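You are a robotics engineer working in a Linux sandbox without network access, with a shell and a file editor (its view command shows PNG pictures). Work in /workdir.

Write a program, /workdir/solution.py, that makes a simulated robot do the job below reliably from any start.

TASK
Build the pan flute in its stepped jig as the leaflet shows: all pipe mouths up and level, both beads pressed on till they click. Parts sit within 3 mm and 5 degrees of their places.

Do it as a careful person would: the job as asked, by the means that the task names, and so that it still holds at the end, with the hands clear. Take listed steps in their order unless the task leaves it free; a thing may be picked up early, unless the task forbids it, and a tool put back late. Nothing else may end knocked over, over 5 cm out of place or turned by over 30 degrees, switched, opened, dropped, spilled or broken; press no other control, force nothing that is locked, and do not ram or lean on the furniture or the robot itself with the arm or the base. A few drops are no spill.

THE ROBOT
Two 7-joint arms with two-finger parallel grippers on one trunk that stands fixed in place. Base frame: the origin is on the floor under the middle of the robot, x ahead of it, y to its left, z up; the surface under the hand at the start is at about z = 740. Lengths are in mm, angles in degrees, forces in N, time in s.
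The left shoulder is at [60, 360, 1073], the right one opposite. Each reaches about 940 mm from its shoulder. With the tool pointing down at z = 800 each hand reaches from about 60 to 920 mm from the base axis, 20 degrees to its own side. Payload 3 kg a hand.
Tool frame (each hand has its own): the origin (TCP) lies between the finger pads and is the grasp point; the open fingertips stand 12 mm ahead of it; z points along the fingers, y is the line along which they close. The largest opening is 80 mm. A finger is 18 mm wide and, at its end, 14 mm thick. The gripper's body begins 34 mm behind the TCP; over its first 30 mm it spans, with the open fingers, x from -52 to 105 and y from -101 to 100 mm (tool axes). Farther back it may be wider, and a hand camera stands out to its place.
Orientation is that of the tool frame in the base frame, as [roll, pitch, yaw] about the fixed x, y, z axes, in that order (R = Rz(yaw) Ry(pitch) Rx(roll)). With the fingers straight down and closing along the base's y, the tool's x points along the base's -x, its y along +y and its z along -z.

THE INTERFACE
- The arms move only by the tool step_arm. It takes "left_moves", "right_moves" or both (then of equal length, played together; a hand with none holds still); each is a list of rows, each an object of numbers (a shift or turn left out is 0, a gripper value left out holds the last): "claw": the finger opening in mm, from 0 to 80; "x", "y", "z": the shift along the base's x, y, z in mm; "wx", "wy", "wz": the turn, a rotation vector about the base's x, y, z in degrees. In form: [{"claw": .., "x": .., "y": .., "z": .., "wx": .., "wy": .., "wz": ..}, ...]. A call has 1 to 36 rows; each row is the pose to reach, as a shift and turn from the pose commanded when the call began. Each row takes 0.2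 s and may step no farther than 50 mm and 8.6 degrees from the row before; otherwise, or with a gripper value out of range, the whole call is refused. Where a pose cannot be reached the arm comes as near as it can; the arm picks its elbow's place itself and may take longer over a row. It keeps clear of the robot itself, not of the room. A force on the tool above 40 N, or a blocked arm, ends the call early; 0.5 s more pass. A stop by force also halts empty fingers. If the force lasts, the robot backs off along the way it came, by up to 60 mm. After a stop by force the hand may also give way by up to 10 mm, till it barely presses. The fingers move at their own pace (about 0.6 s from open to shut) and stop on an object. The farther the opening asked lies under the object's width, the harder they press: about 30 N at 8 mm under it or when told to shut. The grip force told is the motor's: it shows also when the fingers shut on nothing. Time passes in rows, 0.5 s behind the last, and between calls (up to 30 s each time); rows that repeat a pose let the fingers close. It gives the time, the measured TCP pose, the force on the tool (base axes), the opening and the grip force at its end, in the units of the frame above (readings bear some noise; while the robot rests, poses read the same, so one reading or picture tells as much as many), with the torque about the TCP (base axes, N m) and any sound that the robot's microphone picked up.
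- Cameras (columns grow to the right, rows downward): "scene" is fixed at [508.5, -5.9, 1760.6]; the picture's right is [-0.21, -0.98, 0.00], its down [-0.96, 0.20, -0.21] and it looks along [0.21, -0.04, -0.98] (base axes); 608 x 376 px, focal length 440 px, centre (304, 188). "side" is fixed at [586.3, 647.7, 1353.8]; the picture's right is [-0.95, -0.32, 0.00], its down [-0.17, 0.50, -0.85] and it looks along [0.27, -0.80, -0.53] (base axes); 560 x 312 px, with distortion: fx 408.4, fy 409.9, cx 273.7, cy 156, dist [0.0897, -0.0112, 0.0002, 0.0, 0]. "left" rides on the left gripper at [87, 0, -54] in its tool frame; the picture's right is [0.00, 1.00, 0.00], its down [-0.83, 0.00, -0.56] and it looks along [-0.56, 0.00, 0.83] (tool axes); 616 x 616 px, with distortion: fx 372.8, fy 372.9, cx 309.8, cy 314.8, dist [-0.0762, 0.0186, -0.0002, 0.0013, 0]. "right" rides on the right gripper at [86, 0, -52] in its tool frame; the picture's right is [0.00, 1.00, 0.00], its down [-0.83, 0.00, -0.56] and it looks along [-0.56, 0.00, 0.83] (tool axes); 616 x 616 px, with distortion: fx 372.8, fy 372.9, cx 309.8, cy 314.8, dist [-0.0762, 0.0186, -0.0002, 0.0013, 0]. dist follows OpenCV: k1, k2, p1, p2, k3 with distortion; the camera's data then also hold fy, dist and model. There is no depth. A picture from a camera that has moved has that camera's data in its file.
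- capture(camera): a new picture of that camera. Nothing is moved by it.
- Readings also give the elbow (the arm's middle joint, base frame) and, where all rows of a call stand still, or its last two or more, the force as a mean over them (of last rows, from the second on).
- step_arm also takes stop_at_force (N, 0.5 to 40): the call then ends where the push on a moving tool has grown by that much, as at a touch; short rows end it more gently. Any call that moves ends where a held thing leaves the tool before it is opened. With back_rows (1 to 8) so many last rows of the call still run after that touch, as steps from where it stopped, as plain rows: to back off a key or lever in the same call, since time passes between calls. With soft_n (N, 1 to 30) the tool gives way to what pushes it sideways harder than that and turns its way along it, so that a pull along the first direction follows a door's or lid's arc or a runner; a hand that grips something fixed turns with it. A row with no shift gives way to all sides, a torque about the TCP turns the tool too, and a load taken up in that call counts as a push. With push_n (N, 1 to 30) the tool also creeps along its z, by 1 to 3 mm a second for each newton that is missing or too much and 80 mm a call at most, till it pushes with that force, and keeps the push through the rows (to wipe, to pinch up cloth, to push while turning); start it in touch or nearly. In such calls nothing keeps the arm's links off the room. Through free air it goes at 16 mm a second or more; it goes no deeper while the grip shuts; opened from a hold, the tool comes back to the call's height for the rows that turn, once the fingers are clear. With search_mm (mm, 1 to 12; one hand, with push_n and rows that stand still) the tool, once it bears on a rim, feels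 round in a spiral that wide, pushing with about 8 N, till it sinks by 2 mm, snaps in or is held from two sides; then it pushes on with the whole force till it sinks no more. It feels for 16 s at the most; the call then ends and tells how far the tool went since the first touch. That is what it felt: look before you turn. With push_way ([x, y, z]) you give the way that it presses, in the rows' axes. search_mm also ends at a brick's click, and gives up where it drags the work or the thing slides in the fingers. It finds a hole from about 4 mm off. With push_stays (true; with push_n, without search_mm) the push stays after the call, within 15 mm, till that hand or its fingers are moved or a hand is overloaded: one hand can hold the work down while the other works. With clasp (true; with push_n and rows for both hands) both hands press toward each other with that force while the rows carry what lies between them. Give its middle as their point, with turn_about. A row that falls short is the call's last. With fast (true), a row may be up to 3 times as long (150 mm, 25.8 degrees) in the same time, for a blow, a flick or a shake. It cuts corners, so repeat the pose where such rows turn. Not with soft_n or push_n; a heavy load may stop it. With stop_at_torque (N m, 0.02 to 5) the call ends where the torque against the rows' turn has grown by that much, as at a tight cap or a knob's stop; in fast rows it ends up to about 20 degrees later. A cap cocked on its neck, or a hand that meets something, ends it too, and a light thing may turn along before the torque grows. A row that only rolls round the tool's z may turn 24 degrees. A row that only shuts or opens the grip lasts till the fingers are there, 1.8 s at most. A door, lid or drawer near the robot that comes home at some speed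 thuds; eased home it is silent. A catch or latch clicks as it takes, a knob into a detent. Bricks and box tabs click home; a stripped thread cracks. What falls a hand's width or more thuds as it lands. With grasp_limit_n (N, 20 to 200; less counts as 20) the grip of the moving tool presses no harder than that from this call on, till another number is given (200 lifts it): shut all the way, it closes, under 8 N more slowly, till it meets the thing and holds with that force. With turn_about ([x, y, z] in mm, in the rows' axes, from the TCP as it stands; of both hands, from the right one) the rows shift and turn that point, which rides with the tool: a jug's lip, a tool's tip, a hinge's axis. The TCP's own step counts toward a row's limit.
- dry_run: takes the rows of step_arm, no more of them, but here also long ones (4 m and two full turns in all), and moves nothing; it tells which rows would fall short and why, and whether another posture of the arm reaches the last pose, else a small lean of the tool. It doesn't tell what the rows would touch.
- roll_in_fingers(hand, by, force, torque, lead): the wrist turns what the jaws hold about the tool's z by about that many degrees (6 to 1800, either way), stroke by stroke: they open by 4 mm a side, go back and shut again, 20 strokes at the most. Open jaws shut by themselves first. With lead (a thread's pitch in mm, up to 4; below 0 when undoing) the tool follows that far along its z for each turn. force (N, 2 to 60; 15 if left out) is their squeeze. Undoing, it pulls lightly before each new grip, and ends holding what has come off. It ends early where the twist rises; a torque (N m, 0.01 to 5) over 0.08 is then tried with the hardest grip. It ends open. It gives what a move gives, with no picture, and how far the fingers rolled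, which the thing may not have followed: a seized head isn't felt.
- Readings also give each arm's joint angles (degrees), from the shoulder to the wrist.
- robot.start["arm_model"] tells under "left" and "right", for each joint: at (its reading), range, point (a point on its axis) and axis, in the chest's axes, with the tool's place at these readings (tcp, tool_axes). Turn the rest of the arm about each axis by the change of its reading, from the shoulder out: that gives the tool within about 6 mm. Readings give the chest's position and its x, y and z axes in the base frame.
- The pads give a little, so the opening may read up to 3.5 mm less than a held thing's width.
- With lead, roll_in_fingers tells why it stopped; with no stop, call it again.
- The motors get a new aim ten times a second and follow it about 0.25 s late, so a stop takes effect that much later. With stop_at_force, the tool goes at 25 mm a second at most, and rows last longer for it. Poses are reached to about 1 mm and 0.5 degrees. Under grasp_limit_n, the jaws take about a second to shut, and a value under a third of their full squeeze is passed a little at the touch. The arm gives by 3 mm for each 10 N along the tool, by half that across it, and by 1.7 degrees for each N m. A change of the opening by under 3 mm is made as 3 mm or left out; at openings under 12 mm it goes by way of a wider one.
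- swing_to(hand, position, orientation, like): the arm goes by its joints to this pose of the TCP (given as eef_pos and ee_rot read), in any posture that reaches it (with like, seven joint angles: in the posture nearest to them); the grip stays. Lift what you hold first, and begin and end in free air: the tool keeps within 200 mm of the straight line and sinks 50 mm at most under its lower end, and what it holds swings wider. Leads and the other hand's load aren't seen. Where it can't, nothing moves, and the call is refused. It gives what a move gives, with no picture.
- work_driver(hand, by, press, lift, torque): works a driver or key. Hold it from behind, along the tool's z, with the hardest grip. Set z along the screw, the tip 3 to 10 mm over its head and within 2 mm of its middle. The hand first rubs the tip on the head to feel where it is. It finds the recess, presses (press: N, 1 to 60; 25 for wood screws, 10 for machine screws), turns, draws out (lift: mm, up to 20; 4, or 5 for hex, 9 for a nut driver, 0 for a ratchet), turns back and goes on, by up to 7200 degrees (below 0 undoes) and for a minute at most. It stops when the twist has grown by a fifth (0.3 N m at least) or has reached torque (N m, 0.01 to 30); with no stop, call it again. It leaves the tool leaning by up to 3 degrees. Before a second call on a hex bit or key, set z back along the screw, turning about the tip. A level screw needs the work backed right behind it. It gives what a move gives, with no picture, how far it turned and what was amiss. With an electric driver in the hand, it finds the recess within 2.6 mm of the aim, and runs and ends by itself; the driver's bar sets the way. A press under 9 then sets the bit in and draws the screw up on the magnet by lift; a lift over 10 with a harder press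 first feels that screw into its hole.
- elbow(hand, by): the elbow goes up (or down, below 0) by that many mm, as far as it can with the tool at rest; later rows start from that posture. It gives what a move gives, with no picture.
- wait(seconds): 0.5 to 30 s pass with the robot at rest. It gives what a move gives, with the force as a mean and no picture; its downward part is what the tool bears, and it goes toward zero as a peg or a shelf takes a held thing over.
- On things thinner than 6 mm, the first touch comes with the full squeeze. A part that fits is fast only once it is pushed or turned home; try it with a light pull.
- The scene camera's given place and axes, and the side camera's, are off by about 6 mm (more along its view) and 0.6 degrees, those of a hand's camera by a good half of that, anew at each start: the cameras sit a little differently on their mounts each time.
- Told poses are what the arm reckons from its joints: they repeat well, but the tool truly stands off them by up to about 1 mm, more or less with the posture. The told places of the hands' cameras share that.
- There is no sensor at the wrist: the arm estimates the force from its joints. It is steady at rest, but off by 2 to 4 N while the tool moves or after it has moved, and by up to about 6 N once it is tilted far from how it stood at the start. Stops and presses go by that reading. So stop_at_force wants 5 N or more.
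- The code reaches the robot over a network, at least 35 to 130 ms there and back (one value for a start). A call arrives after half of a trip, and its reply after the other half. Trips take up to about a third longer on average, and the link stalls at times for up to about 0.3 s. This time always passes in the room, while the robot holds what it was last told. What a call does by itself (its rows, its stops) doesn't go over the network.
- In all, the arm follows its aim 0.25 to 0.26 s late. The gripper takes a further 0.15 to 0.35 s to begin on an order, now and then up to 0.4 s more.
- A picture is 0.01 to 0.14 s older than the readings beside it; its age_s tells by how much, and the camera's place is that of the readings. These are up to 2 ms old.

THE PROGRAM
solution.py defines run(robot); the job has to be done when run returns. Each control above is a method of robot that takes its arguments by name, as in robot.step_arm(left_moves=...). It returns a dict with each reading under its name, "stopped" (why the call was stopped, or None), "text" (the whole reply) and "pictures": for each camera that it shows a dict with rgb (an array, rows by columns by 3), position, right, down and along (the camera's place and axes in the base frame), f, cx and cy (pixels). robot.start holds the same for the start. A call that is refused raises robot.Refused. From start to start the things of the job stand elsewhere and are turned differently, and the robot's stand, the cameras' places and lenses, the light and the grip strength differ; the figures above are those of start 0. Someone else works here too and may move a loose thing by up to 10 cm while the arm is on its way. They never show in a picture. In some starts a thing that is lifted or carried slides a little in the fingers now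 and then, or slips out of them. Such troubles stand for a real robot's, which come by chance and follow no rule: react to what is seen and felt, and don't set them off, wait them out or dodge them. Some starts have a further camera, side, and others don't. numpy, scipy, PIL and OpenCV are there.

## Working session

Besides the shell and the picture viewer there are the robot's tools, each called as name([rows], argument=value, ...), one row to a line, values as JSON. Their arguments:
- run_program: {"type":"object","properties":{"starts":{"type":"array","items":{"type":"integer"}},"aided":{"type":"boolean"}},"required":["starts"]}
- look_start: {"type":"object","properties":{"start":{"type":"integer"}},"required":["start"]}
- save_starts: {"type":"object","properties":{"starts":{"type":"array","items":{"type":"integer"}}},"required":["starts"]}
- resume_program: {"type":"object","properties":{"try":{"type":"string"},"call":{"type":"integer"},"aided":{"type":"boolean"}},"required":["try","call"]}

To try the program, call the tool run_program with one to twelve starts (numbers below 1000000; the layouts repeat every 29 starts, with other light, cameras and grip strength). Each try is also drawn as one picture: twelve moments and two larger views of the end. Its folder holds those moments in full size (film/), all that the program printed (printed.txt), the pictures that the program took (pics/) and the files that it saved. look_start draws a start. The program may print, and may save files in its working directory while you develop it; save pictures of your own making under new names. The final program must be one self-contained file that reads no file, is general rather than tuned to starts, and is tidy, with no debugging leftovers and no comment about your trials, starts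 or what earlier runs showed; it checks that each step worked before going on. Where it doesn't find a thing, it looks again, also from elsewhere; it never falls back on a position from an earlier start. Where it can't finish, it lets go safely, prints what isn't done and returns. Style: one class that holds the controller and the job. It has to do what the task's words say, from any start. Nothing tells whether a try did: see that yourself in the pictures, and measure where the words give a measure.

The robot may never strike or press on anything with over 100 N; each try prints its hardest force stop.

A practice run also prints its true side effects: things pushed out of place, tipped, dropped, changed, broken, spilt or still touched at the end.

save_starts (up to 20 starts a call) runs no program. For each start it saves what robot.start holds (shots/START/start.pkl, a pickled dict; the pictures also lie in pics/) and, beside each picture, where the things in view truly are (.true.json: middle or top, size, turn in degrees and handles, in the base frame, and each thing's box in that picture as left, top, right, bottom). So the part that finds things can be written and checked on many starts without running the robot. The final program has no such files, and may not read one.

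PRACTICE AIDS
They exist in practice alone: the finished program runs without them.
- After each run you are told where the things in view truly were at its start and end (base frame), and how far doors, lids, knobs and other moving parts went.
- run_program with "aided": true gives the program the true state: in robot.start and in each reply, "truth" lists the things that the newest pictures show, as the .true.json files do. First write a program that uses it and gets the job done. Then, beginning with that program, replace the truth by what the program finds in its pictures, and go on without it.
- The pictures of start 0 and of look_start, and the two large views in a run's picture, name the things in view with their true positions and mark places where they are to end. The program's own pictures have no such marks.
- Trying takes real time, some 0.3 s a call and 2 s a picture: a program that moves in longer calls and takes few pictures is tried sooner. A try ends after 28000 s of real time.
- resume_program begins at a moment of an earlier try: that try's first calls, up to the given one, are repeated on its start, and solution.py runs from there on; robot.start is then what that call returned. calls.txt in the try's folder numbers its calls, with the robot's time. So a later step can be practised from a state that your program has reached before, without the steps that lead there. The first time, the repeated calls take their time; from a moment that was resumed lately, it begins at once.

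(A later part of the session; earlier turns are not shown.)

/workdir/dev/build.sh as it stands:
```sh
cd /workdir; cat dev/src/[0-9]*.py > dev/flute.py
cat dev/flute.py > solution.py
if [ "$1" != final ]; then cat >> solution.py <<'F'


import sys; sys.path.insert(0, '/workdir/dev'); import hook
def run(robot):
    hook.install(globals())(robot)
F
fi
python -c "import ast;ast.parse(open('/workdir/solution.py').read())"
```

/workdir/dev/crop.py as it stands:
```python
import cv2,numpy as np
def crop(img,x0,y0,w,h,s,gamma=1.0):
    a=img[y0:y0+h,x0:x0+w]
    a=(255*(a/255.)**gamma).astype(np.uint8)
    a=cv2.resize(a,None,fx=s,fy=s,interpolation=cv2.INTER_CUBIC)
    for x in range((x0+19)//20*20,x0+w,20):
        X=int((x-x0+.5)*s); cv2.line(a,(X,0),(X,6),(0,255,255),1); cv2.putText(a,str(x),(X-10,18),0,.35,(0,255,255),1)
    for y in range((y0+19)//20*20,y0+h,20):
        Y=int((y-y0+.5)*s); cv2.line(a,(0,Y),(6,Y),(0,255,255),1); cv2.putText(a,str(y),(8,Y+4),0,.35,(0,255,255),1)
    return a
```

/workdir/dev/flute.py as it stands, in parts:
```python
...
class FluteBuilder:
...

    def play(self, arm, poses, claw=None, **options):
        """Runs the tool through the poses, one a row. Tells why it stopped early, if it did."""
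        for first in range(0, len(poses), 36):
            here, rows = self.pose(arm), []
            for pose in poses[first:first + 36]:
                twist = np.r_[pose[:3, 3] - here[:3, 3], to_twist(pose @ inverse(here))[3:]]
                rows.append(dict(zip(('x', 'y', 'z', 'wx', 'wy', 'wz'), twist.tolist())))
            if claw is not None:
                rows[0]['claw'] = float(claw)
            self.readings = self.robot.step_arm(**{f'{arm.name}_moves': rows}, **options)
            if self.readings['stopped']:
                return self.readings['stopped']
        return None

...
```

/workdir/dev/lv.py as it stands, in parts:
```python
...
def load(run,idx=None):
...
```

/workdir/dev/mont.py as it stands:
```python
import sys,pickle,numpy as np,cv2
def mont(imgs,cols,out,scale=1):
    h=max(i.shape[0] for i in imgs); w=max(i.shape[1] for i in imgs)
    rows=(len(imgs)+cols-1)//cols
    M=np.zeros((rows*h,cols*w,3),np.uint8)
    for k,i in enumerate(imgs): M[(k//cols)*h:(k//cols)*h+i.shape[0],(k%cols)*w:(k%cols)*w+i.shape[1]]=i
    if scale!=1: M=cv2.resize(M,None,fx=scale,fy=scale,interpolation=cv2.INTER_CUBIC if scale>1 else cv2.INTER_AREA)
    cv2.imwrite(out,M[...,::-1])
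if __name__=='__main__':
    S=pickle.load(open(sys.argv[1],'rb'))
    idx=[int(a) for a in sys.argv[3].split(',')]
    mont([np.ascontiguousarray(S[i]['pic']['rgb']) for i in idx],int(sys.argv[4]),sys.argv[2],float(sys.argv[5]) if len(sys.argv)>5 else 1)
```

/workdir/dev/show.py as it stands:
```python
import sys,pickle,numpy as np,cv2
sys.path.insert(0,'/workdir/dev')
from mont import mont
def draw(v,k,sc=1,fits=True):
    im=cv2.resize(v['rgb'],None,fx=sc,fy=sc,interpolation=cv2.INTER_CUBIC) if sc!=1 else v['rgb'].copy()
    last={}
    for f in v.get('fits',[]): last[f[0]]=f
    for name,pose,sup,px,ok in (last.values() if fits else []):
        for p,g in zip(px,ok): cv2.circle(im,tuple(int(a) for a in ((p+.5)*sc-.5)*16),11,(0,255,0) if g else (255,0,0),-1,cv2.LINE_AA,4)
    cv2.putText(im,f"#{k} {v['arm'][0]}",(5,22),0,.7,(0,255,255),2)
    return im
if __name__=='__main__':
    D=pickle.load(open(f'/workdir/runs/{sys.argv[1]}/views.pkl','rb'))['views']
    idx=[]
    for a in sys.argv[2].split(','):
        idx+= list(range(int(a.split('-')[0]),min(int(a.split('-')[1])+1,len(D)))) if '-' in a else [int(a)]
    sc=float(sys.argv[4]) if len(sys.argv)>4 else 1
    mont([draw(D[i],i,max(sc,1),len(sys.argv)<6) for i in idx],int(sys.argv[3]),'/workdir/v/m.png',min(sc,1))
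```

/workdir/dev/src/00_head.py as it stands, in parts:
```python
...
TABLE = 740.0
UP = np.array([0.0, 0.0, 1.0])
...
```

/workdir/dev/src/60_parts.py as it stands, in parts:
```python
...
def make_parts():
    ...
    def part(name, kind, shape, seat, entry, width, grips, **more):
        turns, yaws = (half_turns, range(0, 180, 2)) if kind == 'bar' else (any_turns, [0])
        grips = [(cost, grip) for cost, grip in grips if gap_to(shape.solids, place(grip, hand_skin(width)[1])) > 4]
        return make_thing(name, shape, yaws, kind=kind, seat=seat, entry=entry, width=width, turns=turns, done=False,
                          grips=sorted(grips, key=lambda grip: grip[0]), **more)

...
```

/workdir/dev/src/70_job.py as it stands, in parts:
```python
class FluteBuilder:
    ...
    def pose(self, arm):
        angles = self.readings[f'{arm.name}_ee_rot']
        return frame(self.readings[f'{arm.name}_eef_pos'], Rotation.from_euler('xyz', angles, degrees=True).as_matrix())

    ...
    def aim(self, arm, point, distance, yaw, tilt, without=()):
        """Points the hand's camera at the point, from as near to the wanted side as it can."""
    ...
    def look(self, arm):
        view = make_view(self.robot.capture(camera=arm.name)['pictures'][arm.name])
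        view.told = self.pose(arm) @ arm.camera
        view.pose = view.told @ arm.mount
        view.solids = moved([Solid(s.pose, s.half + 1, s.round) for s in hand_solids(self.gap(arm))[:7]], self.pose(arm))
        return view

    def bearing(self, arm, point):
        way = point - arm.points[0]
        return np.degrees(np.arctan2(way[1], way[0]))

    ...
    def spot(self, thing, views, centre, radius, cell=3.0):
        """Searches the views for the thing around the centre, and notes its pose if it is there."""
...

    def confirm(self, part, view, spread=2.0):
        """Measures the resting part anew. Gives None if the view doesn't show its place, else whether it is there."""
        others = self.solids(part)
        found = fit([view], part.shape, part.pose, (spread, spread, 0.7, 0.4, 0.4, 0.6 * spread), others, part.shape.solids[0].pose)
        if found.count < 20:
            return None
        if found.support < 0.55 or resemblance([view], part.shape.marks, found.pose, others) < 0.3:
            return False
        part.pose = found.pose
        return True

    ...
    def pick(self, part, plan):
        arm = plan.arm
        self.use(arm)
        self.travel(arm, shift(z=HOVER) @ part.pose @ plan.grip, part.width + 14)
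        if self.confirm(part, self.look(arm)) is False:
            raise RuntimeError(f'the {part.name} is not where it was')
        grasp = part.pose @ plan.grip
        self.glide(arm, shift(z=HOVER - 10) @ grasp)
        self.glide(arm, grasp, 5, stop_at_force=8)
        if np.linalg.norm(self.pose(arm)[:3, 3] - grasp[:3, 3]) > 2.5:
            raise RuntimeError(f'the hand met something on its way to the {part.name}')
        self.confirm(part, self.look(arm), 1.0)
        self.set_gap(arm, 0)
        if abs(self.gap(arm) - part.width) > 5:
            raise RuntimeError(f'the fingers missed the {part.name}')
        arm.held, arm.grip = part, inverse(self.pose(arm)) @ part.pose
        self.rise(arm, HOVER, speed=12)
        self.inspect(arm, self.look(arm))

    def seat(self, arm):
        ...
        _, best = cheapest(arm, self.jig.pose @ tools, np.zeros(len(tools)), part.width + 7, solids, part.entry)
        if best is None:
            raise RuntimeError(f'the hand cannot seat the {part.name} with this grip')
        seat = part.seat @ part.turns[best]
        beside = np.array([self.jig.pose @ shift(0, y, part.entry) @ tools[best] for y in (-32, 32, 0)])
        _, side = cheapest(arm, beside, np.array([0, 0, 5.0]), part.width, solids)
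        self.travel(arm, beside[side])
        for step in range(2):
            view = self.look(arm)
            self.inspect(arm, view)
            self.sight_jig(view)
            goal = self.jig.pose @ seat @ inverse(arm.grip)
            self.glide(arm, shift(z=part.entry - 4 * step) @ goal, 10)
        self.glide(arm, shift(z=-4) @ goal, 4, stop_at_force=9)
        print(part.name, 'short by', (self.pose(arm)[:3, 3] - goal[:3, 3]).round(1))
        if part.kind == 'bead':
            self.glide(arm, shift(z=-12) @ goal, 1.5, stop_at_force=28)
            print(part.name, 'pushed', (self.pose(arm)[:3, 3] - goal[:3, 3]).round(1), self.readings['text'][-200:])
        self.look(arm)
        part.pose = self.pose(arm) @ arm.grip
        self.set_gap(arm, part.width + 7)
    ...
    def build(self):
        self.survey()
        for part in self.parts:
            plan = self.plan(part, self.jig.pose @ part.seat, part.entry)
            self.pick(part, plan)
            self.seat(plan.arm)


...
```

run_program(starts=[9])

```text
start 9: the program ran to its end; ended at 40 s after 15 calls; force stops 0; side effects: none; picture: runs/009_start9/film.png
truly, at the start (base frame, mm): pegged flute bar middle [716.0, -251.0, 767.0], turned -177.0 degrees; upper flute bar middle [769.0, -332.0, 747.0], turned 10.0 degrees; flute pipe middle [785.0, 98.0, 812.0], turned -90.0 degrees; flute pipe middle [635.0, 98.0, 805.0], turned -90.0 degrees; flute pipe middle [760.0, 142.0, 798.0], turned -90.0 degrees; flute pipe middle [660.0, 142.0, 795.0], turned -90.0 degrees; flute pipe middle [735.0, 98.0, 790.0], turned -90.0 degrees; flute pipe middle [685.0, 98.0, 785.0], turned -90.0 degrees; flute pipe middle [710.0, 142.0, 780.0], turned -90.0 degrees;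 locking bead middle [652.0, -18.0, 749.0], turned 108.0 degrees; locking bead middle [655.0, -64.0, 749.0], turned 93.0 degrees; teal gift box left front ear middle [613.0, 336.0, 741.0], turned to -0.0 degrees (shut 90.0, open 0.0); teal gift box inner wall middle [715.0, 278.0, 741.0], turned to -0.0 degrees (shut 90.0, open 0.0); teal gift box wall top middle [715.0, 307.0, 741.0], turned to -0.0 degrees (shut 90.0, open 0.0); teal gift box left side middle [613.0, 433.0, 741.0], turned to -0.0 degrees (shut 90.0, open 0.0); teal gift box front wall middle [715.0, 336.0, 741.0], turned to -0.0 degrees (shut 90.0, open 0.0)
truly, at the end (base frame, mm): pegged flute bar middle [660.0, -250.0, 767.0], turned -177.0 degrees; upper flute bar middle [769.0, -332.0, 747.0], turned 10.0 degrees; flute pipe middle [785.0, 98.0, 812.0], turned -90.0 degrees; flute pipe middle [635.0, 98.0, 805.0], turned -90.0 degrees; flute pipe middle [760.0, 142.0, 798.0], turned -90.0 degrees; flute pipe middle [660.0, 142.0, 795.0], turned -90.0 degrees; flute pipe middle [735.0, 98.0, 790.0], turned -90.0 degrees; flute pipe middle [685.0, 98.0, 785.0], turned -90.0 degrees; flute pipe middle [710.0, 142.0, 780.0], turned -90.0 degrees; locking bead middle [652.0, -18.0, 749.0], turned 108.0 degrees; locking bead middle [655.0, -64.0, 749.0], turned 93.0 degrees
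truly, parts that move: teal gift box left front ear turns from 90 (shut) to 0 (open) degrees: -0 at the start, -0 to -0 on the way, -0 at the end; teal gift box inner wall turns from 90 (shut) to 0 (open) degrees: -0 at the start, -0 to -0 on the way, -0 at the end; teal gift box wall top turns from 90 (shut) to 0 (open) degrees: -0 at the start, -0 to -0 on the way, -0 at the end; teal gift box left side turns from 90 (shut) to 0 (open) degrees: -0 at the start, -0 to -0 on the way, -0 at the end; teal gift box front wall turns from 90 (shut) to 0 (open) degrees: -0 at the start, -0 to -0 on the way, -0 at the end
Traceback (most recent call last):
  File "/workdir/dev/hook.py", line 57, in run
    try: b.build()
         ~~~~~~~^^
  File "/workdir/dev/hook.py", line 49, in w
    try: r=_m(self,*a,**k)
           ~~^^^^^^^^^^^^^
  File "solution.py", line 1028, in build
    self.pick(part, plan)
    ~~~~~~~~~^^^^^^^^^^^^
  File "/workdir/dev/hook.py", line 49, in w
    try: r=_m(self,*a,**k)
           ~~^^^^^^^^^^^^^
  File "solution.py", line 977, in pick
    raise RuntimeError(f'the {part.name} is not where it was')
RuntimeError: the pegged bar is not where it was
real 46 clock 39.4
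```

```bash
cd /workdir; wc -l dev/src/*; python - <<'E'
p='dev/src/70_job.py'; s=open(p).read()
s=s.replace('''        if self.confirm(part, self.look(arm)) is False:
            raise RuntimeError(f'the {part.name} is not where it was')
''','''        view = self.look(arm)
        if self.confirm(part, view) is False:
            part.lost = True
            raise RuntimeError(f'the {part.name} is not where it was')
''')
s=s.replace('''    def confirm(self''','''    def seek(self, part):
        """Looks for a lost part from several sides: where it was last, then all round the jig."""
        last, middle, views = part.pose[:3, 3] * (1, 1, 0) + TABLE * UP, self.jig.pose[:3, 3], []
        arm = min(self.arms, key=lambda a: a.parked)
        for point, distance, yaw in [(last, 330, yaw) for yaw in (0, 80, -80)] + [(middle, 480, yaw) for yaw in (0, 90, -90)]:
            if self.aim(arm, point + 20 * UP, distance, self.bearing(arm, point) + yaw, -20, [part]):
                views.append(self.look(arm))
                if self.spot(part, views, point, distance - 120):
                    part.lost = False
                    return
        raise RuntimeError(f'the {part.name} is nowhere to be seen')

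    def confirm(self''')
s=s.replace('''            plan = self.plan(part, self.jig.pose @ part.seat, part.entry)
            self.pick(part, plan)
''','''            for _ in range(3):
                if part.lost:
                    self.seek(part)
                plan = self.plan(part, self.jig.pose @ part.seat, part.entry)
                try:
                    self.pick(part, plan)
                    break
                except RuntimeError as e:
                    print(e)
''')
open(p,'w').write(s)
p='dev/src/60_parts.py'; s=open(p).read()
s=s.replace("done=False,","done=False, lost=False,")
open(p,'w').write(s)
E
sh dev/build.sh
```

```text
   50 dev/src/00_head.py
  107 dev/src/10_geometry.py
  151 dev/src/20_shapes.py
  127 dev/src/30_edges.py
   76 dev/src/40_search.py
  163 dev/src/50_arm.py
   67 dev/src/60_parts.py
  292 dev/src/70_job.py
 1033 total
```

run_program(starts=[9])

```text
start 9: the program ran to its end; ended at 265 s after 159 calls; force stops 0; side effects: none; picture: runs/010_start9/film.png
truly, at the start (base frame, mm): pegged flute bar middle [716.0, -251.0, 767.0], turned -177.0 degrees; upper flute bar middle [769.0, -332.0, 747.0], turned 10.0 degrees; flute pipe middle [785.0, 98.0, 812.0], turned -90.0 degrees; flute pipe middle [635.0, 98.0, 805.0], turned -90.0 degrees; flute pipe middle [760.0, 142.0, 798.0], turned -90.0 degrees; flute pipe middle [660.0, 142.0, 795.0], turned -90.0 degrees; flute pipe middle [735.0, 98.0, 790.0], turned -90.0 degrees; flute pipe middle [685.0, 98.0, 785.0], turned -90.0 degrees; flute pipe middle [710.0, 142.0, 780.0], turned -90.0 degrees; locking bead middle [652.0, -18.0, 749.0], turned 108.0 degrees; locking bead middle [655.0, -64.0, 749.0], turned 93.0 degrees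; teal gift box left front ear middle [613.0, 336.0, 741.0], turned to -0.0 degrees (shut 90.0, open 0.0); teal gift box inner wall middle [715.0, 278.0, 741.0], turned to -0.0 degrees (shut 90.0, open 0.0); teal gift box wall top middle [715.0, 307.0, 741.0], turned to -0.0 degrees (shut 90.0, open 0.0); teal gift box left side middle [613.0, 433.0, 741.0], turned to -0.0 degrees (shut 90.0, open 0.0); teal gift box front wall middle [715.0, 336.0, 741.0], turned to -0.0 degrees (shut 90.0, open 0.0)
truly, at the end (base frame, mm): pegged flute bar middle [765.0, -85.0, 859.0], turned -90.0 degrees; upper flute bar middle [769.0, -332.0, 747.0], turned 10.0 degrees; flute pipe middle [765.0, -23.0, 827.0], turned -61.0 degrees; flute pipe middle [764.0, -44.0, 835.0], turned -110.0 degrees; flute pipe middle [764.0, -64.0, 842.0], turned -18.0 degrees; flute pipe middle [763.0, -78.0, 893.0], turned -108.0 degrees; flute pipe middle [765.0, -107.0, 850.0], turned 30.0 degrees; flute pipe middle [765.0, -127.0, 855.0], turned -34.0 degrees; flute pipe middle [765.0, -148.0, 860.0], turned -53.0 degrees; locking bead middle [652.0, -18.0, 749.0], turned 108.0 degrees; locking bead middle [655.0, -64.0, 749.0], turned 93.0 degrees; leaflet middle [1057.0, 55.0, 873.0], turned -102.0 degrees
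truly, parts that move: teal gift box left front ear turns from 90 (shut) to 0 (open) degrees: -0 at the start, -0 to -0 on the way, -0 at the end; teal gift box inner wall turns from 90 (shut) to 0 (open) degrees: -0 at the start, -0 to -0 on the way, -0 at the end; teal gift box wall top turns from 90 (shut) to 0 (open) degrees: -0 at the start, -0 to -0 on the way, -0 at the end; teal gift box left side turns from 90 (shut) to 0 (open) degrees: -0 at the start, -0 to -0 on the way, -0 at the end; teal gift box front wall turns from 90 (shut) to 0 (open) degrees: -0 at the start, -0 to -0 on the way, -0 at the end; teal gift box right front ear turns from 90 (shut) to 0 (open) degrees: -0 at the start, -0 to -0 on the way, -0 at the end
pegged bar short by [-0.2 -0.1  0.4]
pegged bar off [ 0.1  0.1 -0.1 -0.4 -0.1 -0.1]
red pipe short by [0.6 0.9 0.4]
red pipe off [-0.1  0.4  0.1 -0.1  0.1 -0.1]
orange pipe short by [0.5 0.4 0.1]
orange pipe off [-0.7 -0.2  0.1 -0.   0.1  0.4]
yellow pipe short by [0.  1.1 2.7]
yellow pipe off [ 1.4  1.1  3.  -0.2  0.1 -0.5]
green pipe short by [ 0.7  0.2 49.4]
green pipe off [ 0.1  0.1 50.  -0.   0.2 -0.2]
teal pipe short by [0.3 0.2 4.1]
teal pipe off [ 1.5 -0.5  3.6 -0.   0.1  0.1]
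blue pipe short by [0.  1.  2.2]
blue pipe off [-1.6 -1.1  1.7  0.3 -0.4 -0.4]
purple pipe short by [ 0.3  1.  18.1]
purple pipe off [-1.3 -1.3 17.3  0.2 -0.6 -0. ]
Traceback (most recent call last):
  File "/workdir/dev/hook.py", line 57, in run
    try: b.build()
         ~~~~~~~^^
  File "/workdir/dev/hook.py", line 49, in w
    try: r=_m(self,*a,**k)
           ~~^^^^^^^^^^^^^
  File "solution.py", line 1046, in build
    self.pick(part, plan)
    ~~~~~~~~~^^^^^^^^^^^^
  File "/workdir/dev/hook.py", line 49, in w
    try: r=_m(self,*a,**k)
           ~~^^^^^^^^^^^^^
  File "solution.py", line 985, in pick
    arm = plan.arm
          ^^^^^^^^
AttributeError: 'NoneType' object has no attribute 'arm'
real 365 clock 264.7
```

```bash
cd /workdir; awk '/seat right/{n++} n>=2 && n<=5' runs/010_start9/log.txt | cut -c9-250 | grep -vE "^ *(travel|use|inspect|sight_jig|confirm|plan|look)" | sed 's/claw=None//; s/the force on the tool changed.*//' | head -120
```

```text
seat right
  play r n=19   t=76.1 at [796.5 -22.6 974.1] err [ 0.2  0.5  0.6  0.4 -0.3  0.2] F [0.4, -2.7, 2.8] gap 15.7 27.0 q [ -1  48  32  78  -5  36 -39]  
    fit red pipe [15] sup 0.89 n 108 at [796.2 -20.8 855.8] 30.1 d [-0.13  0.01 -0.08 -0.15  0.08  0.08] 0.0s
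    fit red pipe [15] sup 0.89 n 108 at [796.2 -20.8 855.8] 30.1 d [-0.18  0.01 -0.03 -0.15  0.11  0.08] 0.0s
    fit whole [15] sup 0.81 n 216 at [762.8 -84.5 739.4] -90.0 d [-0.32 -0.59  0.31 -0.01  0.09  0.09] 0.0s
  play r n=4   t=77.7 at [763.5 -22.7 973.2] err [ 0.2  0.  -0.6 -0.1  0.2 -0. ] F [2.3, -0.7, 1.0] gap 15.7 27.2 q [ -3  42  33  88  -4  32 -38]  
    fit red pipe [16] sup 0.88 n 108 at [762.6 -22.  854.9] 30.0 d [-0.05  0.08  0.04  0.05  0.13 -0.03] 0.0s
    fit red pipe [16] sup 0.89 n 108 at [762.6 -22.1 854.9] 30.0 d [-0.16  0.1   0.09  0.06  0.2  -0.04] 0.0s
    fit whole [16] sup 0.83 n 221 at [763.4 -84.3 739. ] -90.0 d [-0.21  0.57 -0.4   0.04  0.01 -0.02] 0.0s
  play r n=1   t=78.6 at [763.1 -22.9 969.7] err [-0.8 -0.3  0.2  0.1 -0.   0. ] F [0.5, -0.1, 0.7] gap 15.7 26.8 q [ -3  42  33  89  -4  31 -39]  
  play r n=25  {'stop_at_force': 9} t=84.2 at [764.5 -21.7 877.9] err [ 0.6  0.9  4.4 -0.1 -0.   0.1] F [-1.2, -0.8, 7.7] gap 15.7 26.9 q [ -1  51  30  88  -6  24 -40]  
  play r n=3 claw=23  t=86.1 at [764.5 -21.7 877.9] err [ 0.   0.   0.   0.   0.  -0.1] F [-0.3, -1.1, 1.4] gap 22.9 0.0 q [ -1  51  30  88  -6  24 -40]  
  play r n=5   t=87.7 at [763.6 -22.2 928.3] err [-0.9 -0.5 -4.6  0.   0.1  0. ] F [2.0, 0.9, -0.2] gap 22.9 0.1 q [ -2  46  32  89  -5  28 -39]  
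    fit whole [18] sup 0.80 n 281 at [763.2 -83.8 738.5] -89.9 d [-0.31 -0.33 -0.42  0.07  0.08  0.15] 0.0s
    fit red pipe [18] sup 0.85 n 94 at [762.8 -20.6 758.9] 30.0 d [-1.18  0.66 -0.69 -0.03 -0.02 -0.  ] 0.0s
pick orange pipe namespace(cost=np.float64(0.6112040154805315), arm=namespace
  play r n=16 claw=30  t=91.8 at [635.3  97.9 904.4] err [ 0.4  0.1  0.3  0.  -0.  -0.2] F [-0.5, 0.4, 2.6] gap 29.9 0.1 q [ 19  47  27  78 -22  60 -40]  
    fit orange pipe [19] sup 0.83 n 106 at [633.7  96.7 745.5] -0.0 d [-1.14 -1.09  0.36  0.02  0.05 -0.  ] 0.0s
  play r n=1   t=92.7 at [634.2  97.1 895.1] err [ 0.4  0.4  0.6  0.1 -0.1 -0.2] F [1.0, 0.5, 3.2] gap 29.9 0.0 q [ 19  48  26  78 -22  59 -40]  
  play r n=10  {'stop_at_force': 8} t=95.3 at [633.8  96.5 849. ] err [-0.  -0.2 -0.5 -0.   0.   0.3] F [0.5, 0.4, 3.1] gap 29.9 0.0 q [ 20  51  25  79 -24  55 -40]  
    fit orange pipe [20] sup 0.70 n 106 at [633.7  96.7 745.6] -0.0 d [ 0.12 -0.24  0.15  0.19  0.07 -0.  ] 0.0s
  play r n=3 claw=0  t=97.0 at [633.8  96.4 849.1] err [ 0.  -0.1  0.1  0.   0.   0. ] F [0.6, 0.4, 3.1] gap 15.9 26.7 q [ 20  51  25  79 -24  55 -40]  
  play r n=5   t=98.6 at [633.4  95.6 903.7] err [-0.4 -0.8 -0.4  0.   0.   0. ] F [1.0, 0.9, -0.1] gap 15.9 27.0 q [ 19  46  26  79 -22  60 -41]  
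    fit orange pipe [21] sup 0.72 n 118 at [633.   97.7 800.5] -0.0 d [ 0.11  0.65 -0.28  0.19 -1.07  0.  ] 0.0s
    fit orange pipe [21] sup 0.80 n 112 at [633.2  98.9 797.6] -0.0 d [-3.9   0.83  2.62  0.39  0.48  0.  ] 0.0s
seat right
  play r n=9   t=101.2 at [730.7 -46.5 960.9] err [ 0.1  0.2  0.1 -0.5  0.1  0.2] F [2.3, 2.1, 2.5] gap 15.9 27.5 q [ 10  43  22  73 -16  67 -38]  
    fit orange pipe [22] sup 0.80 n 112 at [730.9 -43.3 855.4] -19.7 d [ 0.69 -0.55 -0.56 -0.38 -0.22  0.03] 0.0s
    fit orange pipe [22] sup 0.78 n 112 at [730.8 -43.5 855.7] -19.8 d [ 1.21 -0.57 -0.83 -0.42 -0.42  0.08] 0.0s
    fit whole [22] sup 0.76 n 484 at [763.4 -85.  738.3] -90.0 d [ 1.14  0.13 -0.26  0.04 -0.02 -0.12] 0.0s
  play r n=4   t=102.8 at [762.5 -46.4 959. ] err [ 0.1  0.2 -1.   0.1 -0.1 -0.3] F [0.3, -0.5, 1.0] gap 15.9 26.8 q [ 12  50  21  62 -17  71 -39]  
    fit orange pipe [23] sup 0.73 n 112 at [763.1 -42.8 853.9] -20.2 d [ 0.6   0.36 -0.36 -0.1  -0.22 -0.02] 0.0s
    fit orange pipe [23] sup 0.75 n 112 at [763.  -43.  854.2] -20.2 d [ 1.06  0.38 -0.63 -0.06 -0.38 -0.05] 0.0s
    fit whole [23] sup 0.80 n 456 at [763.5 -84.7 738.6] -90.1 d [-0.32  0.07  0.32  0.01  0.01 -0.11] 0.0s
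  play r n=1   t=103.7 at [762.9 -45.6 956.7] err [-0.2  0.2  0.8  0.3 -0.2 -0.1] F [1.0, -0.7, 3.0] gap 15.9 27.0 q [ 12  51  21  61 -17  70 -39]  
  play r n=21  {'stop_at_force': 9} t=108.5 at [763.6 -45.4 879. ] err [0.5 0.4 4.1 0.1 0.  0.4] F [1.7, 1.0, 10.3] gap 15.9 27.2 q [ 12  56  19  63 -18  64 -39]  
  play r n=3 claw=23  t=110.4 at [763.6 -45.2 879. ] err [ 0.   0.2  0.  -0.1  0.  -0. ] F [1.6, 0.8, 4.0] gap 22.9 0.1 q [ 12  56  19  63 -18  64 -39]  
  play r n=5   t=112.0 at [763.1 -45.9 930. ] err [-0.5 -0.7 -4.   0.   0.   0. ] F [0.1, 1.3, 1.9] gap 22.9 0.2 q [ 12  52  20  62 -17  68 -40]  
    fit whole [25] sup 0.81 n 466 at [763.5 -84.8 738.9] -90.1 d [ 0.12  0.14  0.26 -0.11  0.02 -0.06] 0.0s
    fit orange pipe [25] sup 0.86 n 78 at [762.9 -42.9 774.1] -19.7 d [-0.68 -0.82  0.26 -0.06  0.11 -0.  ] 0.0s
pick yellow pipe namespace(cost=np.float64(3.3918213386157716), arm=namespace
  play r n=27 claw=30  t=118.8 at [759.8 141.  891.3] err [ 0.2  0.1  0.2 -0.1  0.  -0.4] F [1.8, -0.7, 3.4] gap 29.9 0.1 q [  21   64   27   59  -49   38 -139]  
    fit yellow pipe [26] sup 0.88 n 95 at [760.  141.6 745.3] 0.0 d [ 0.45  0.6   0.15  0.05  0.1  -0.  ] 0.0s
  play r n=1   t=119.7 at [759.7 142.  881.1] err [-0.5  0.5 -0.2  0.2 -0.3  0.1] F [0.1, -0.2, 0.9] gap 29.9 0.0 q [  21   65   27   59  -49   36 -139]  
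  play r n=9  {'stop_at_force': 8} t=122.1 at [760.4 141.1 836.6] err [ 0.2 -0.4  0.3 -0.2  0.   0.1] F [1.5, -1.2, 1.9] gap 29.9 0.0 q [  22   70   25   55  -50   35 -139]  
    fit yellow pipe [27] sup 0.73 n 95 at [760.1 141.7 745. ] 0.0 d [ 0.16  0.2  -0.3  -0.05  0.03  0.  ] 0.0s
  play r n=3 claw=0  t=123.8 at [760.5 141.  836.5] err [ 0.1 -0.1 -0.1  0.   0.   0. ] F [2.2, -0.7, 1.7] gap 15.9 27.3 q [  22   70   25   55  -50   35 -139]  
  play r n=5   t=125.4 at [760.6 140.4 890.9] err [ 0.1 -0.6 -0.6 -0.   0.1  0. ] F [2.2, -1.6, 1.1] gap 15.9 27.3 q [  21   64   27   59  -48   38 -140]  
    fit yellow pipe [28] sup 0.73 n 92 at [759.6 139.8 799.7] -0.0 d [ 0.23  1.11 -0.24  0.04 -0.59  0.02] 0.0s
    fit yellow pipe [28] sup 0.74 n 92 at [759.6 139.8 800. ] -0.0 d [ 0.49  1.09 -0.39  0.03 -0.66  0.02] 0.0s
seat right
  play r n=53   t=137.5 at [731.4 -64.7 945.7] err [-0.1  0.1 -0.5 -0.   0.2 -0.2] F [-1.2, -0.5, 3.5] gap 15.9 26.6 q [11 37  9 89 32 49 88]  
    fit yellow pipe [29] sup 0.80 n 92 at [731.5 -63.9 856. ] 69.7 d [ 1.21 -0.05 -0.98 -0.16 -0.2  -0.1 ] 0.0s
    fit yellow pipe [29] sup 0.81 n 93 at [731.4 -63.7 857.2] 69.7 d [ 2.3  -0.11 -1.74 -0.18 -0.43 -0.11] 0.0s
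    fit whole [29] sup 0.83 n 462 at [763.7 -85.2 739.3] -90.3 d [ 0.56  0.34  0.39 -0.05  0.05 -0.15] 0.0s
  play r n=4   t=139.1 at [764.2 -66.3 945.5] err [ 0.3 -0.6  0.4  0.1 -0.1  0.1] F [-0.8, -1.1, 0.5] gap 15.9 26.9 q [11 42  8 79 30 53 90]  
    fit yellow pipe [30] sup 0.78 n 89 at [764.4 -64.7 856.6] 69.8 d [ 0.77 -0.03 -0.52  0.01 -0.04  0.  ] 0.0s
    fit yellow pipe [30] sup 0.78 n 89 at [764.4 -64.6 857. ] 69.8 d [ 1.17 -0.05 -0.79 -0.   -0.15 -0.  ] 0.0s
    fit whole [30] sup 0.85 n 376 at [763.7 -85.6 739.9] -90.3 d [ 0.23  0.1   0.67 -0.08 -0.07  0.02] 0.0s
  play r n=1   t=140.1 at [764.4 -66.1 940.7] err [ 0.3  0.2 -0.2  0.1 -0.2  0.1] F [-0.3, -1.2, 2.1] gap 15.9 27.1 q [11 43  9 79 30 53 89]  
  play r n=17  {'stop_at_force': 9} t=144.3 at [764.1 -65.2 879.6] err [ 0.   1.1  6.7 -0.2  0.1 -0.4] F [2.0, -0.8, 3.1] gap 15.9 27.3 q [10 48 10 79 30 48 88]  {'stopped in row 17 (right hand)': "
  play r n=3 claw=23  t=145.9 at [763.7 -66.3 879.6] err [-0.4 -1.1  0.   0.   0.   0. ] F [1.4, 0.7, 2.6] gap 22.9 0.1 q [10 48 10 80 30 48 88]  
  play r n=5   t=147.5 at [763.9 -66.4 934.9] err [ 0.2 -0.1  0.3 -0.1  0.   0. ] F [1.1, 0.9, 0.5] gap 22.9 0.1 q [10 43 10 80 29 52 90]  
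    fit whole [32] sup 0.81 n 527 at [763.4 -85.6 739.9] -90.1 d [-0.07 -0.15 -0.05 -0.09 -0.07  0.18] 0.0s
    fit yellow pipe [32] sup 0.85 n 79 at [763.2 -63.1 790.9] 69.4 d [ 0.58  1.15  0.19 -0.21 -0.06 -0.  ] 0.0s
pick green pipe namespace(cost=np.float64(0.9821758643624513), arm=namespace
  play r n=33 claw=30  t=155.2 at [660.5 141.6 883.9] err [ 0.4  0.2 -0.5 -0.3 -0.   0.3] F [1.5, -0.8, 2.5] gap 29.9 0.1 q [ 28  60  22  56 -21  68 -42]  
    fit green pipe [33] sup 0.77 n 92 at [658.8 141.1 745.4] 0.0 d [-1.26 -0.43 -0.02  0.12  0.   -0.  ] 0.0s
  play r n=1   t=156.1 at [658.7 140.9 874.4] err [-0.1  0.   0.   0.1 -0.3 -0.2] F [1.0, 0.3, 3.0] gap 29.9 0.0 q [ 27  59  22  58 -21  65 -42]  
  play r n=10  {'stop_at_force': 8} t=158.7 at [658.6 140.8 829.3] err [-0.2 -0.1 -0.1 -0.   0.3 -0.2] F [-0.1, 0.3, 3.6] gap 29.9 0.0 q [ 28  64  22  57 -21  63 -42]  
    fit green pipe [34] sup 0.65 n 92 at [658.9 141.3 745.4] 0.0 d [ 0.2  -0.06 -0.    0.38  0.08  0.  ] 0.0s
  play r n=3 claw=0  t=160.4 at [658.6 140.7 829.2] err [ 0.  -0.1 -0.1 -0.1  0.   0.3] F [-0.4, -0.3, 3.2] gap 15.9 27.3 q [ 28  64  22  57 -22  63 -42]  
  play r n=5   t=162.0 at [658.9 140.7 883.8] err [ 0.3  0.  -0.4 -0.   0.1 -0. ] F [2.1, -1.5, 1.1] gap 15.9 27.1 q [ 28  59  22  57 -20  67 -42]  
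    fit green pipe [35] sup 0.70 n 99 at [658.4 142.5 800.2] -0.0 d [ 0.23  0.83 -0.2   0.09 -0.92  0.  ] 0.0s
    fit green pipe [35] sup 0.74 n 99 at [658.3 143.3 797.5] 0.0 d [-3.29  0.99  2.52  0.16  0.91  0.  ] 0.0s
seat right
  play r n=22   t=167.2 at [731.3 -89.4 943.3] err [-0.7  0.   0.9 -0.  -0.1  0.2] F [1.7, 1.2, 3.3] gap 15.9 26.8 q [  6  40  21  81 -14  62 -41]  
    fit green pipe [36] sup 0.76 n 99 at [732.  -82.6 857.2] -19.9 d [-0.41  0.22 -0.08 -0.38 -1.91 -0.01] 0.0s
    fit green pipe [36] sup 0.70 n 99 at [731.9 -82.6 857.4] -19.9 d [-0.27  0.14 -0.17 -0.47 -2.01 -0.02] 0.0s
    fit whole [36] sup 0.74 n 444 at [763.1 -85.1 739.1] -90.2 d [-0.48 -0.32 -0.79  0.01  0.04 -0.08] 0.0s
  play r n=4   t=168.8 at [763.2 -89.  940.3] err [-0.2  0.3 -1.  -0.1 -0.2 -0.1] F [0.3, 2.4, 1.9] gap 15.9 26.8 q [  9  48  19  68 -16  68 -41]  
    fit green pipe [37] sup 0.75 n 98 at [764.3 -85.2 854. ] -20.3 d [-0.19 -0.53  0.09  0.04  0.    0.04] 0.0s
    fit green pipe [37] sup 0.76 n 98 at [764.4 -85.1 853.7] -20.4 d [-0.53 -0.43  0.32  0.17  0.16  0.07] 0.0s
    fit whole [37] sup 0.77 n 477 at [763.2 -85.  739.3] -90.2 d [ 0.02 -0.04  0.25  0.1   0.03  0.02] 0.0s
  play r n=1   t=169.8 at [763.3 -89.2 938.3] err [ 0.6  0.1  0.6  0.1  0.2 -0.2] F [1.1, 1.9, 1.9] gap 15.9 26.9 q [  9  48  19  67 -16  68 -42]  
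  play r n=16  {'stop_at_force': 9} t=171.4 at [763.4 -89.1 930.1] err [ 0.7  0.2 53.4  0.   0.3 -0.2] F [1.2, 1.1, 0.9] gap 15.9 26.6 q [  9  49  19  68 -16  68 -42]  {'stopped in row 5 (right hand)': "
  play r n=3 claw=23  t=173.1 at [763.4 -88.9 930.1] err [0.  0.2 0.  0.  0.  0. ] F [1.0, 0.9, 0.4] gap 22.9 0.1 q [  9  49  19  68 -16  67 -42]  
  play r n=5   t=174.7 at [763.1 -89.4 985. ] err [-0.3 -0.5 -0.1  0.1 -0.   0. ] F [1.9, 2.4, 1.1] gap 22.9 0.1 q [  9  46  19  64 -15  73 -42]  
    fit whole [39] sup 0.77 n 629 at [763.2 -84.6 738.8] -90.2 d [-0.43  0.02 -0.55 -0.04 -0.02 -0.01] 0.1s
    fit green pipe [39] sup 0.46 n 112 at [761.6 -85.1 843.7] -20.3 d [-2.14 -0.83 -0.04  0.01 -0.2  -0.  ] 0.0s
pick teal pipe namespace(cost=np.float64(8.431818932460303), arm=namespace(
  play r n=22 claw=30  t=181.9 at [734.6  97.  887.1] err [ 0.  -0.3  0.2  0.2  0.1  0. ] F [0.4, 1.2, 3.2] gap 29.9 0.0 q [ 34  58  11  61 -57  59 -81]  
    fit teal pipe [40] sup 0.91 n 85 at [734.5  97.1 745. ] 0.0 d [ 0.01 -0.16  0.08 -0.06  0.09 -0.  ] 0.0s
  play r n=1   t=182.9 at [735.   97.8 877. ] err [ 0.3  0.6  0.  -0.4 -0.2  0. ] F [2.1, -0.4, 1.7] gap 29.9 0.1 q [ 35  60  10  60 -57  59 -81]  
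  play r n=10  {'stop_at_force': 8} t=185.5 at [734.7  96.7 832.3] err [ 0.  -0.5  0.3 -0.1  0.2  0. ] F [2.4, -0.6, 2.1] gap 29.9 0.1 q [ 35  64   9  58 -58  57 -79]  
    fit teal pipe [41] sup 0.71 n 85 at [734.4  97.3 744.2] 0.0 d [-0.1  -0.   -0.78  0.22  0.05  0.  ] 0.0s
  play r n=3 claw=0  t=187.2 at [734.3  96.8 832. ] err [-0.4  0.1 -0.3  0.2 -0.2 -0. ] F [2.6, -0.7, 2.8] gap 15.1 27.2 q [ 35  64   9  59 -58  56 -79]  
  play r n=5   t=188.8 at [734.3  97.2 886.8] err [ 0.   0.4 -0.2  0.1  0.  -0. ] F [2.3, 0.9, 2.3] gap 15.1 26.5 q [ 34  58  10  61 -56  59 -81]  
    fit teal pipe [42] sup 0.72 n 67 at [734.   97.7 799.4] -0.0 d [ 0.05  0.72 -0.46  0.22  0.08  0.19] 0.0s
    fit teal pipe [42] sup 0.84 n 65 at [734.4  97.7 802.5] -0.0 d [ 2.57  0.79 -2.41  0.37 -0.16  0.32] 0.0s
```

```bash
cd /workdir; python dev/show.py 010_start9 21,23,35,37 2 1.5
```

```text
(no output)
```

View /workdir/v/m.png

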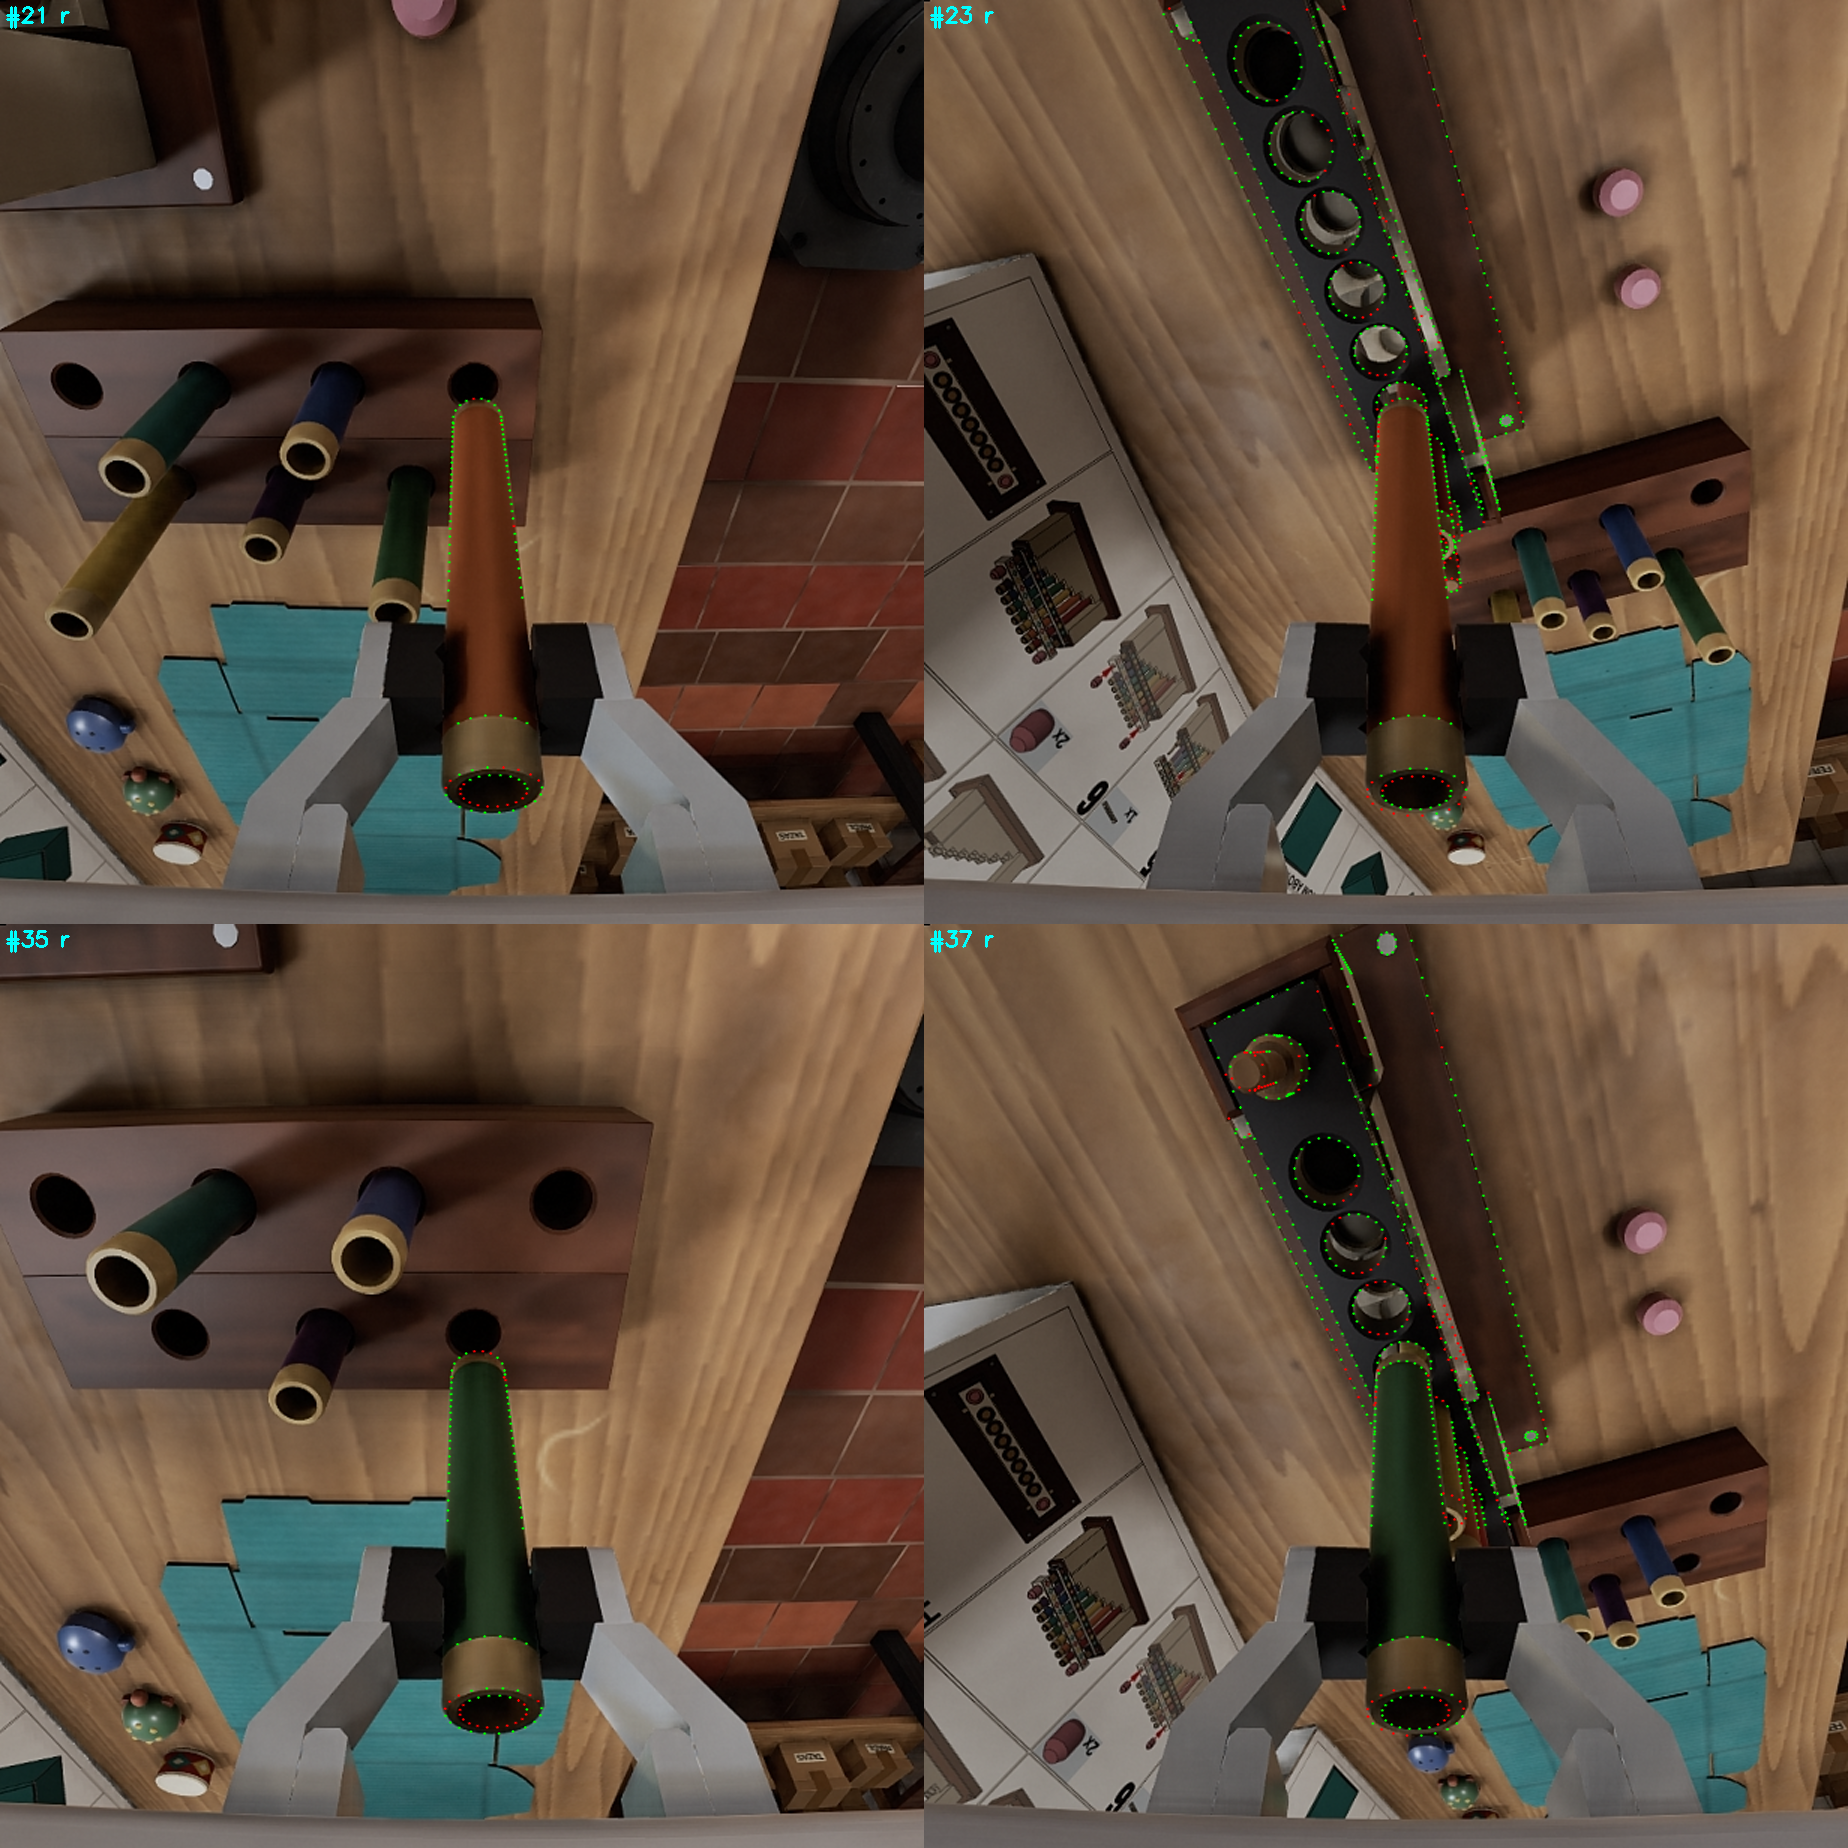

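```bash
cd /workdir; cat > dev/z.py <<'E'
import sys,pickle; sys.path.insert(0,'/workdir/dev')
from crop import crop; from mont import mont
D=pickle.load(open(f'/workdir/runs/{sys.argv[1]}/views.pkl','rb'))['views']
ims=[]
for a in sys.argv[3:]:
    k,x,y,w=map(int,a.split(',')); ims.append(crop(D[k]['rgb'],x,y,w,w,450/w,0.65))
mont(ims,int(sys.argv[2]),'/workdir/v/m.png')
E
python dev/z.py 010_start9 4 21,290,250,60 35,290,270,60 23,290,240,60 42,280,260,80 35,285,460,90 21,285,460,90 37,190,60,80 35,40,190,90
```

```text
(no output)
```

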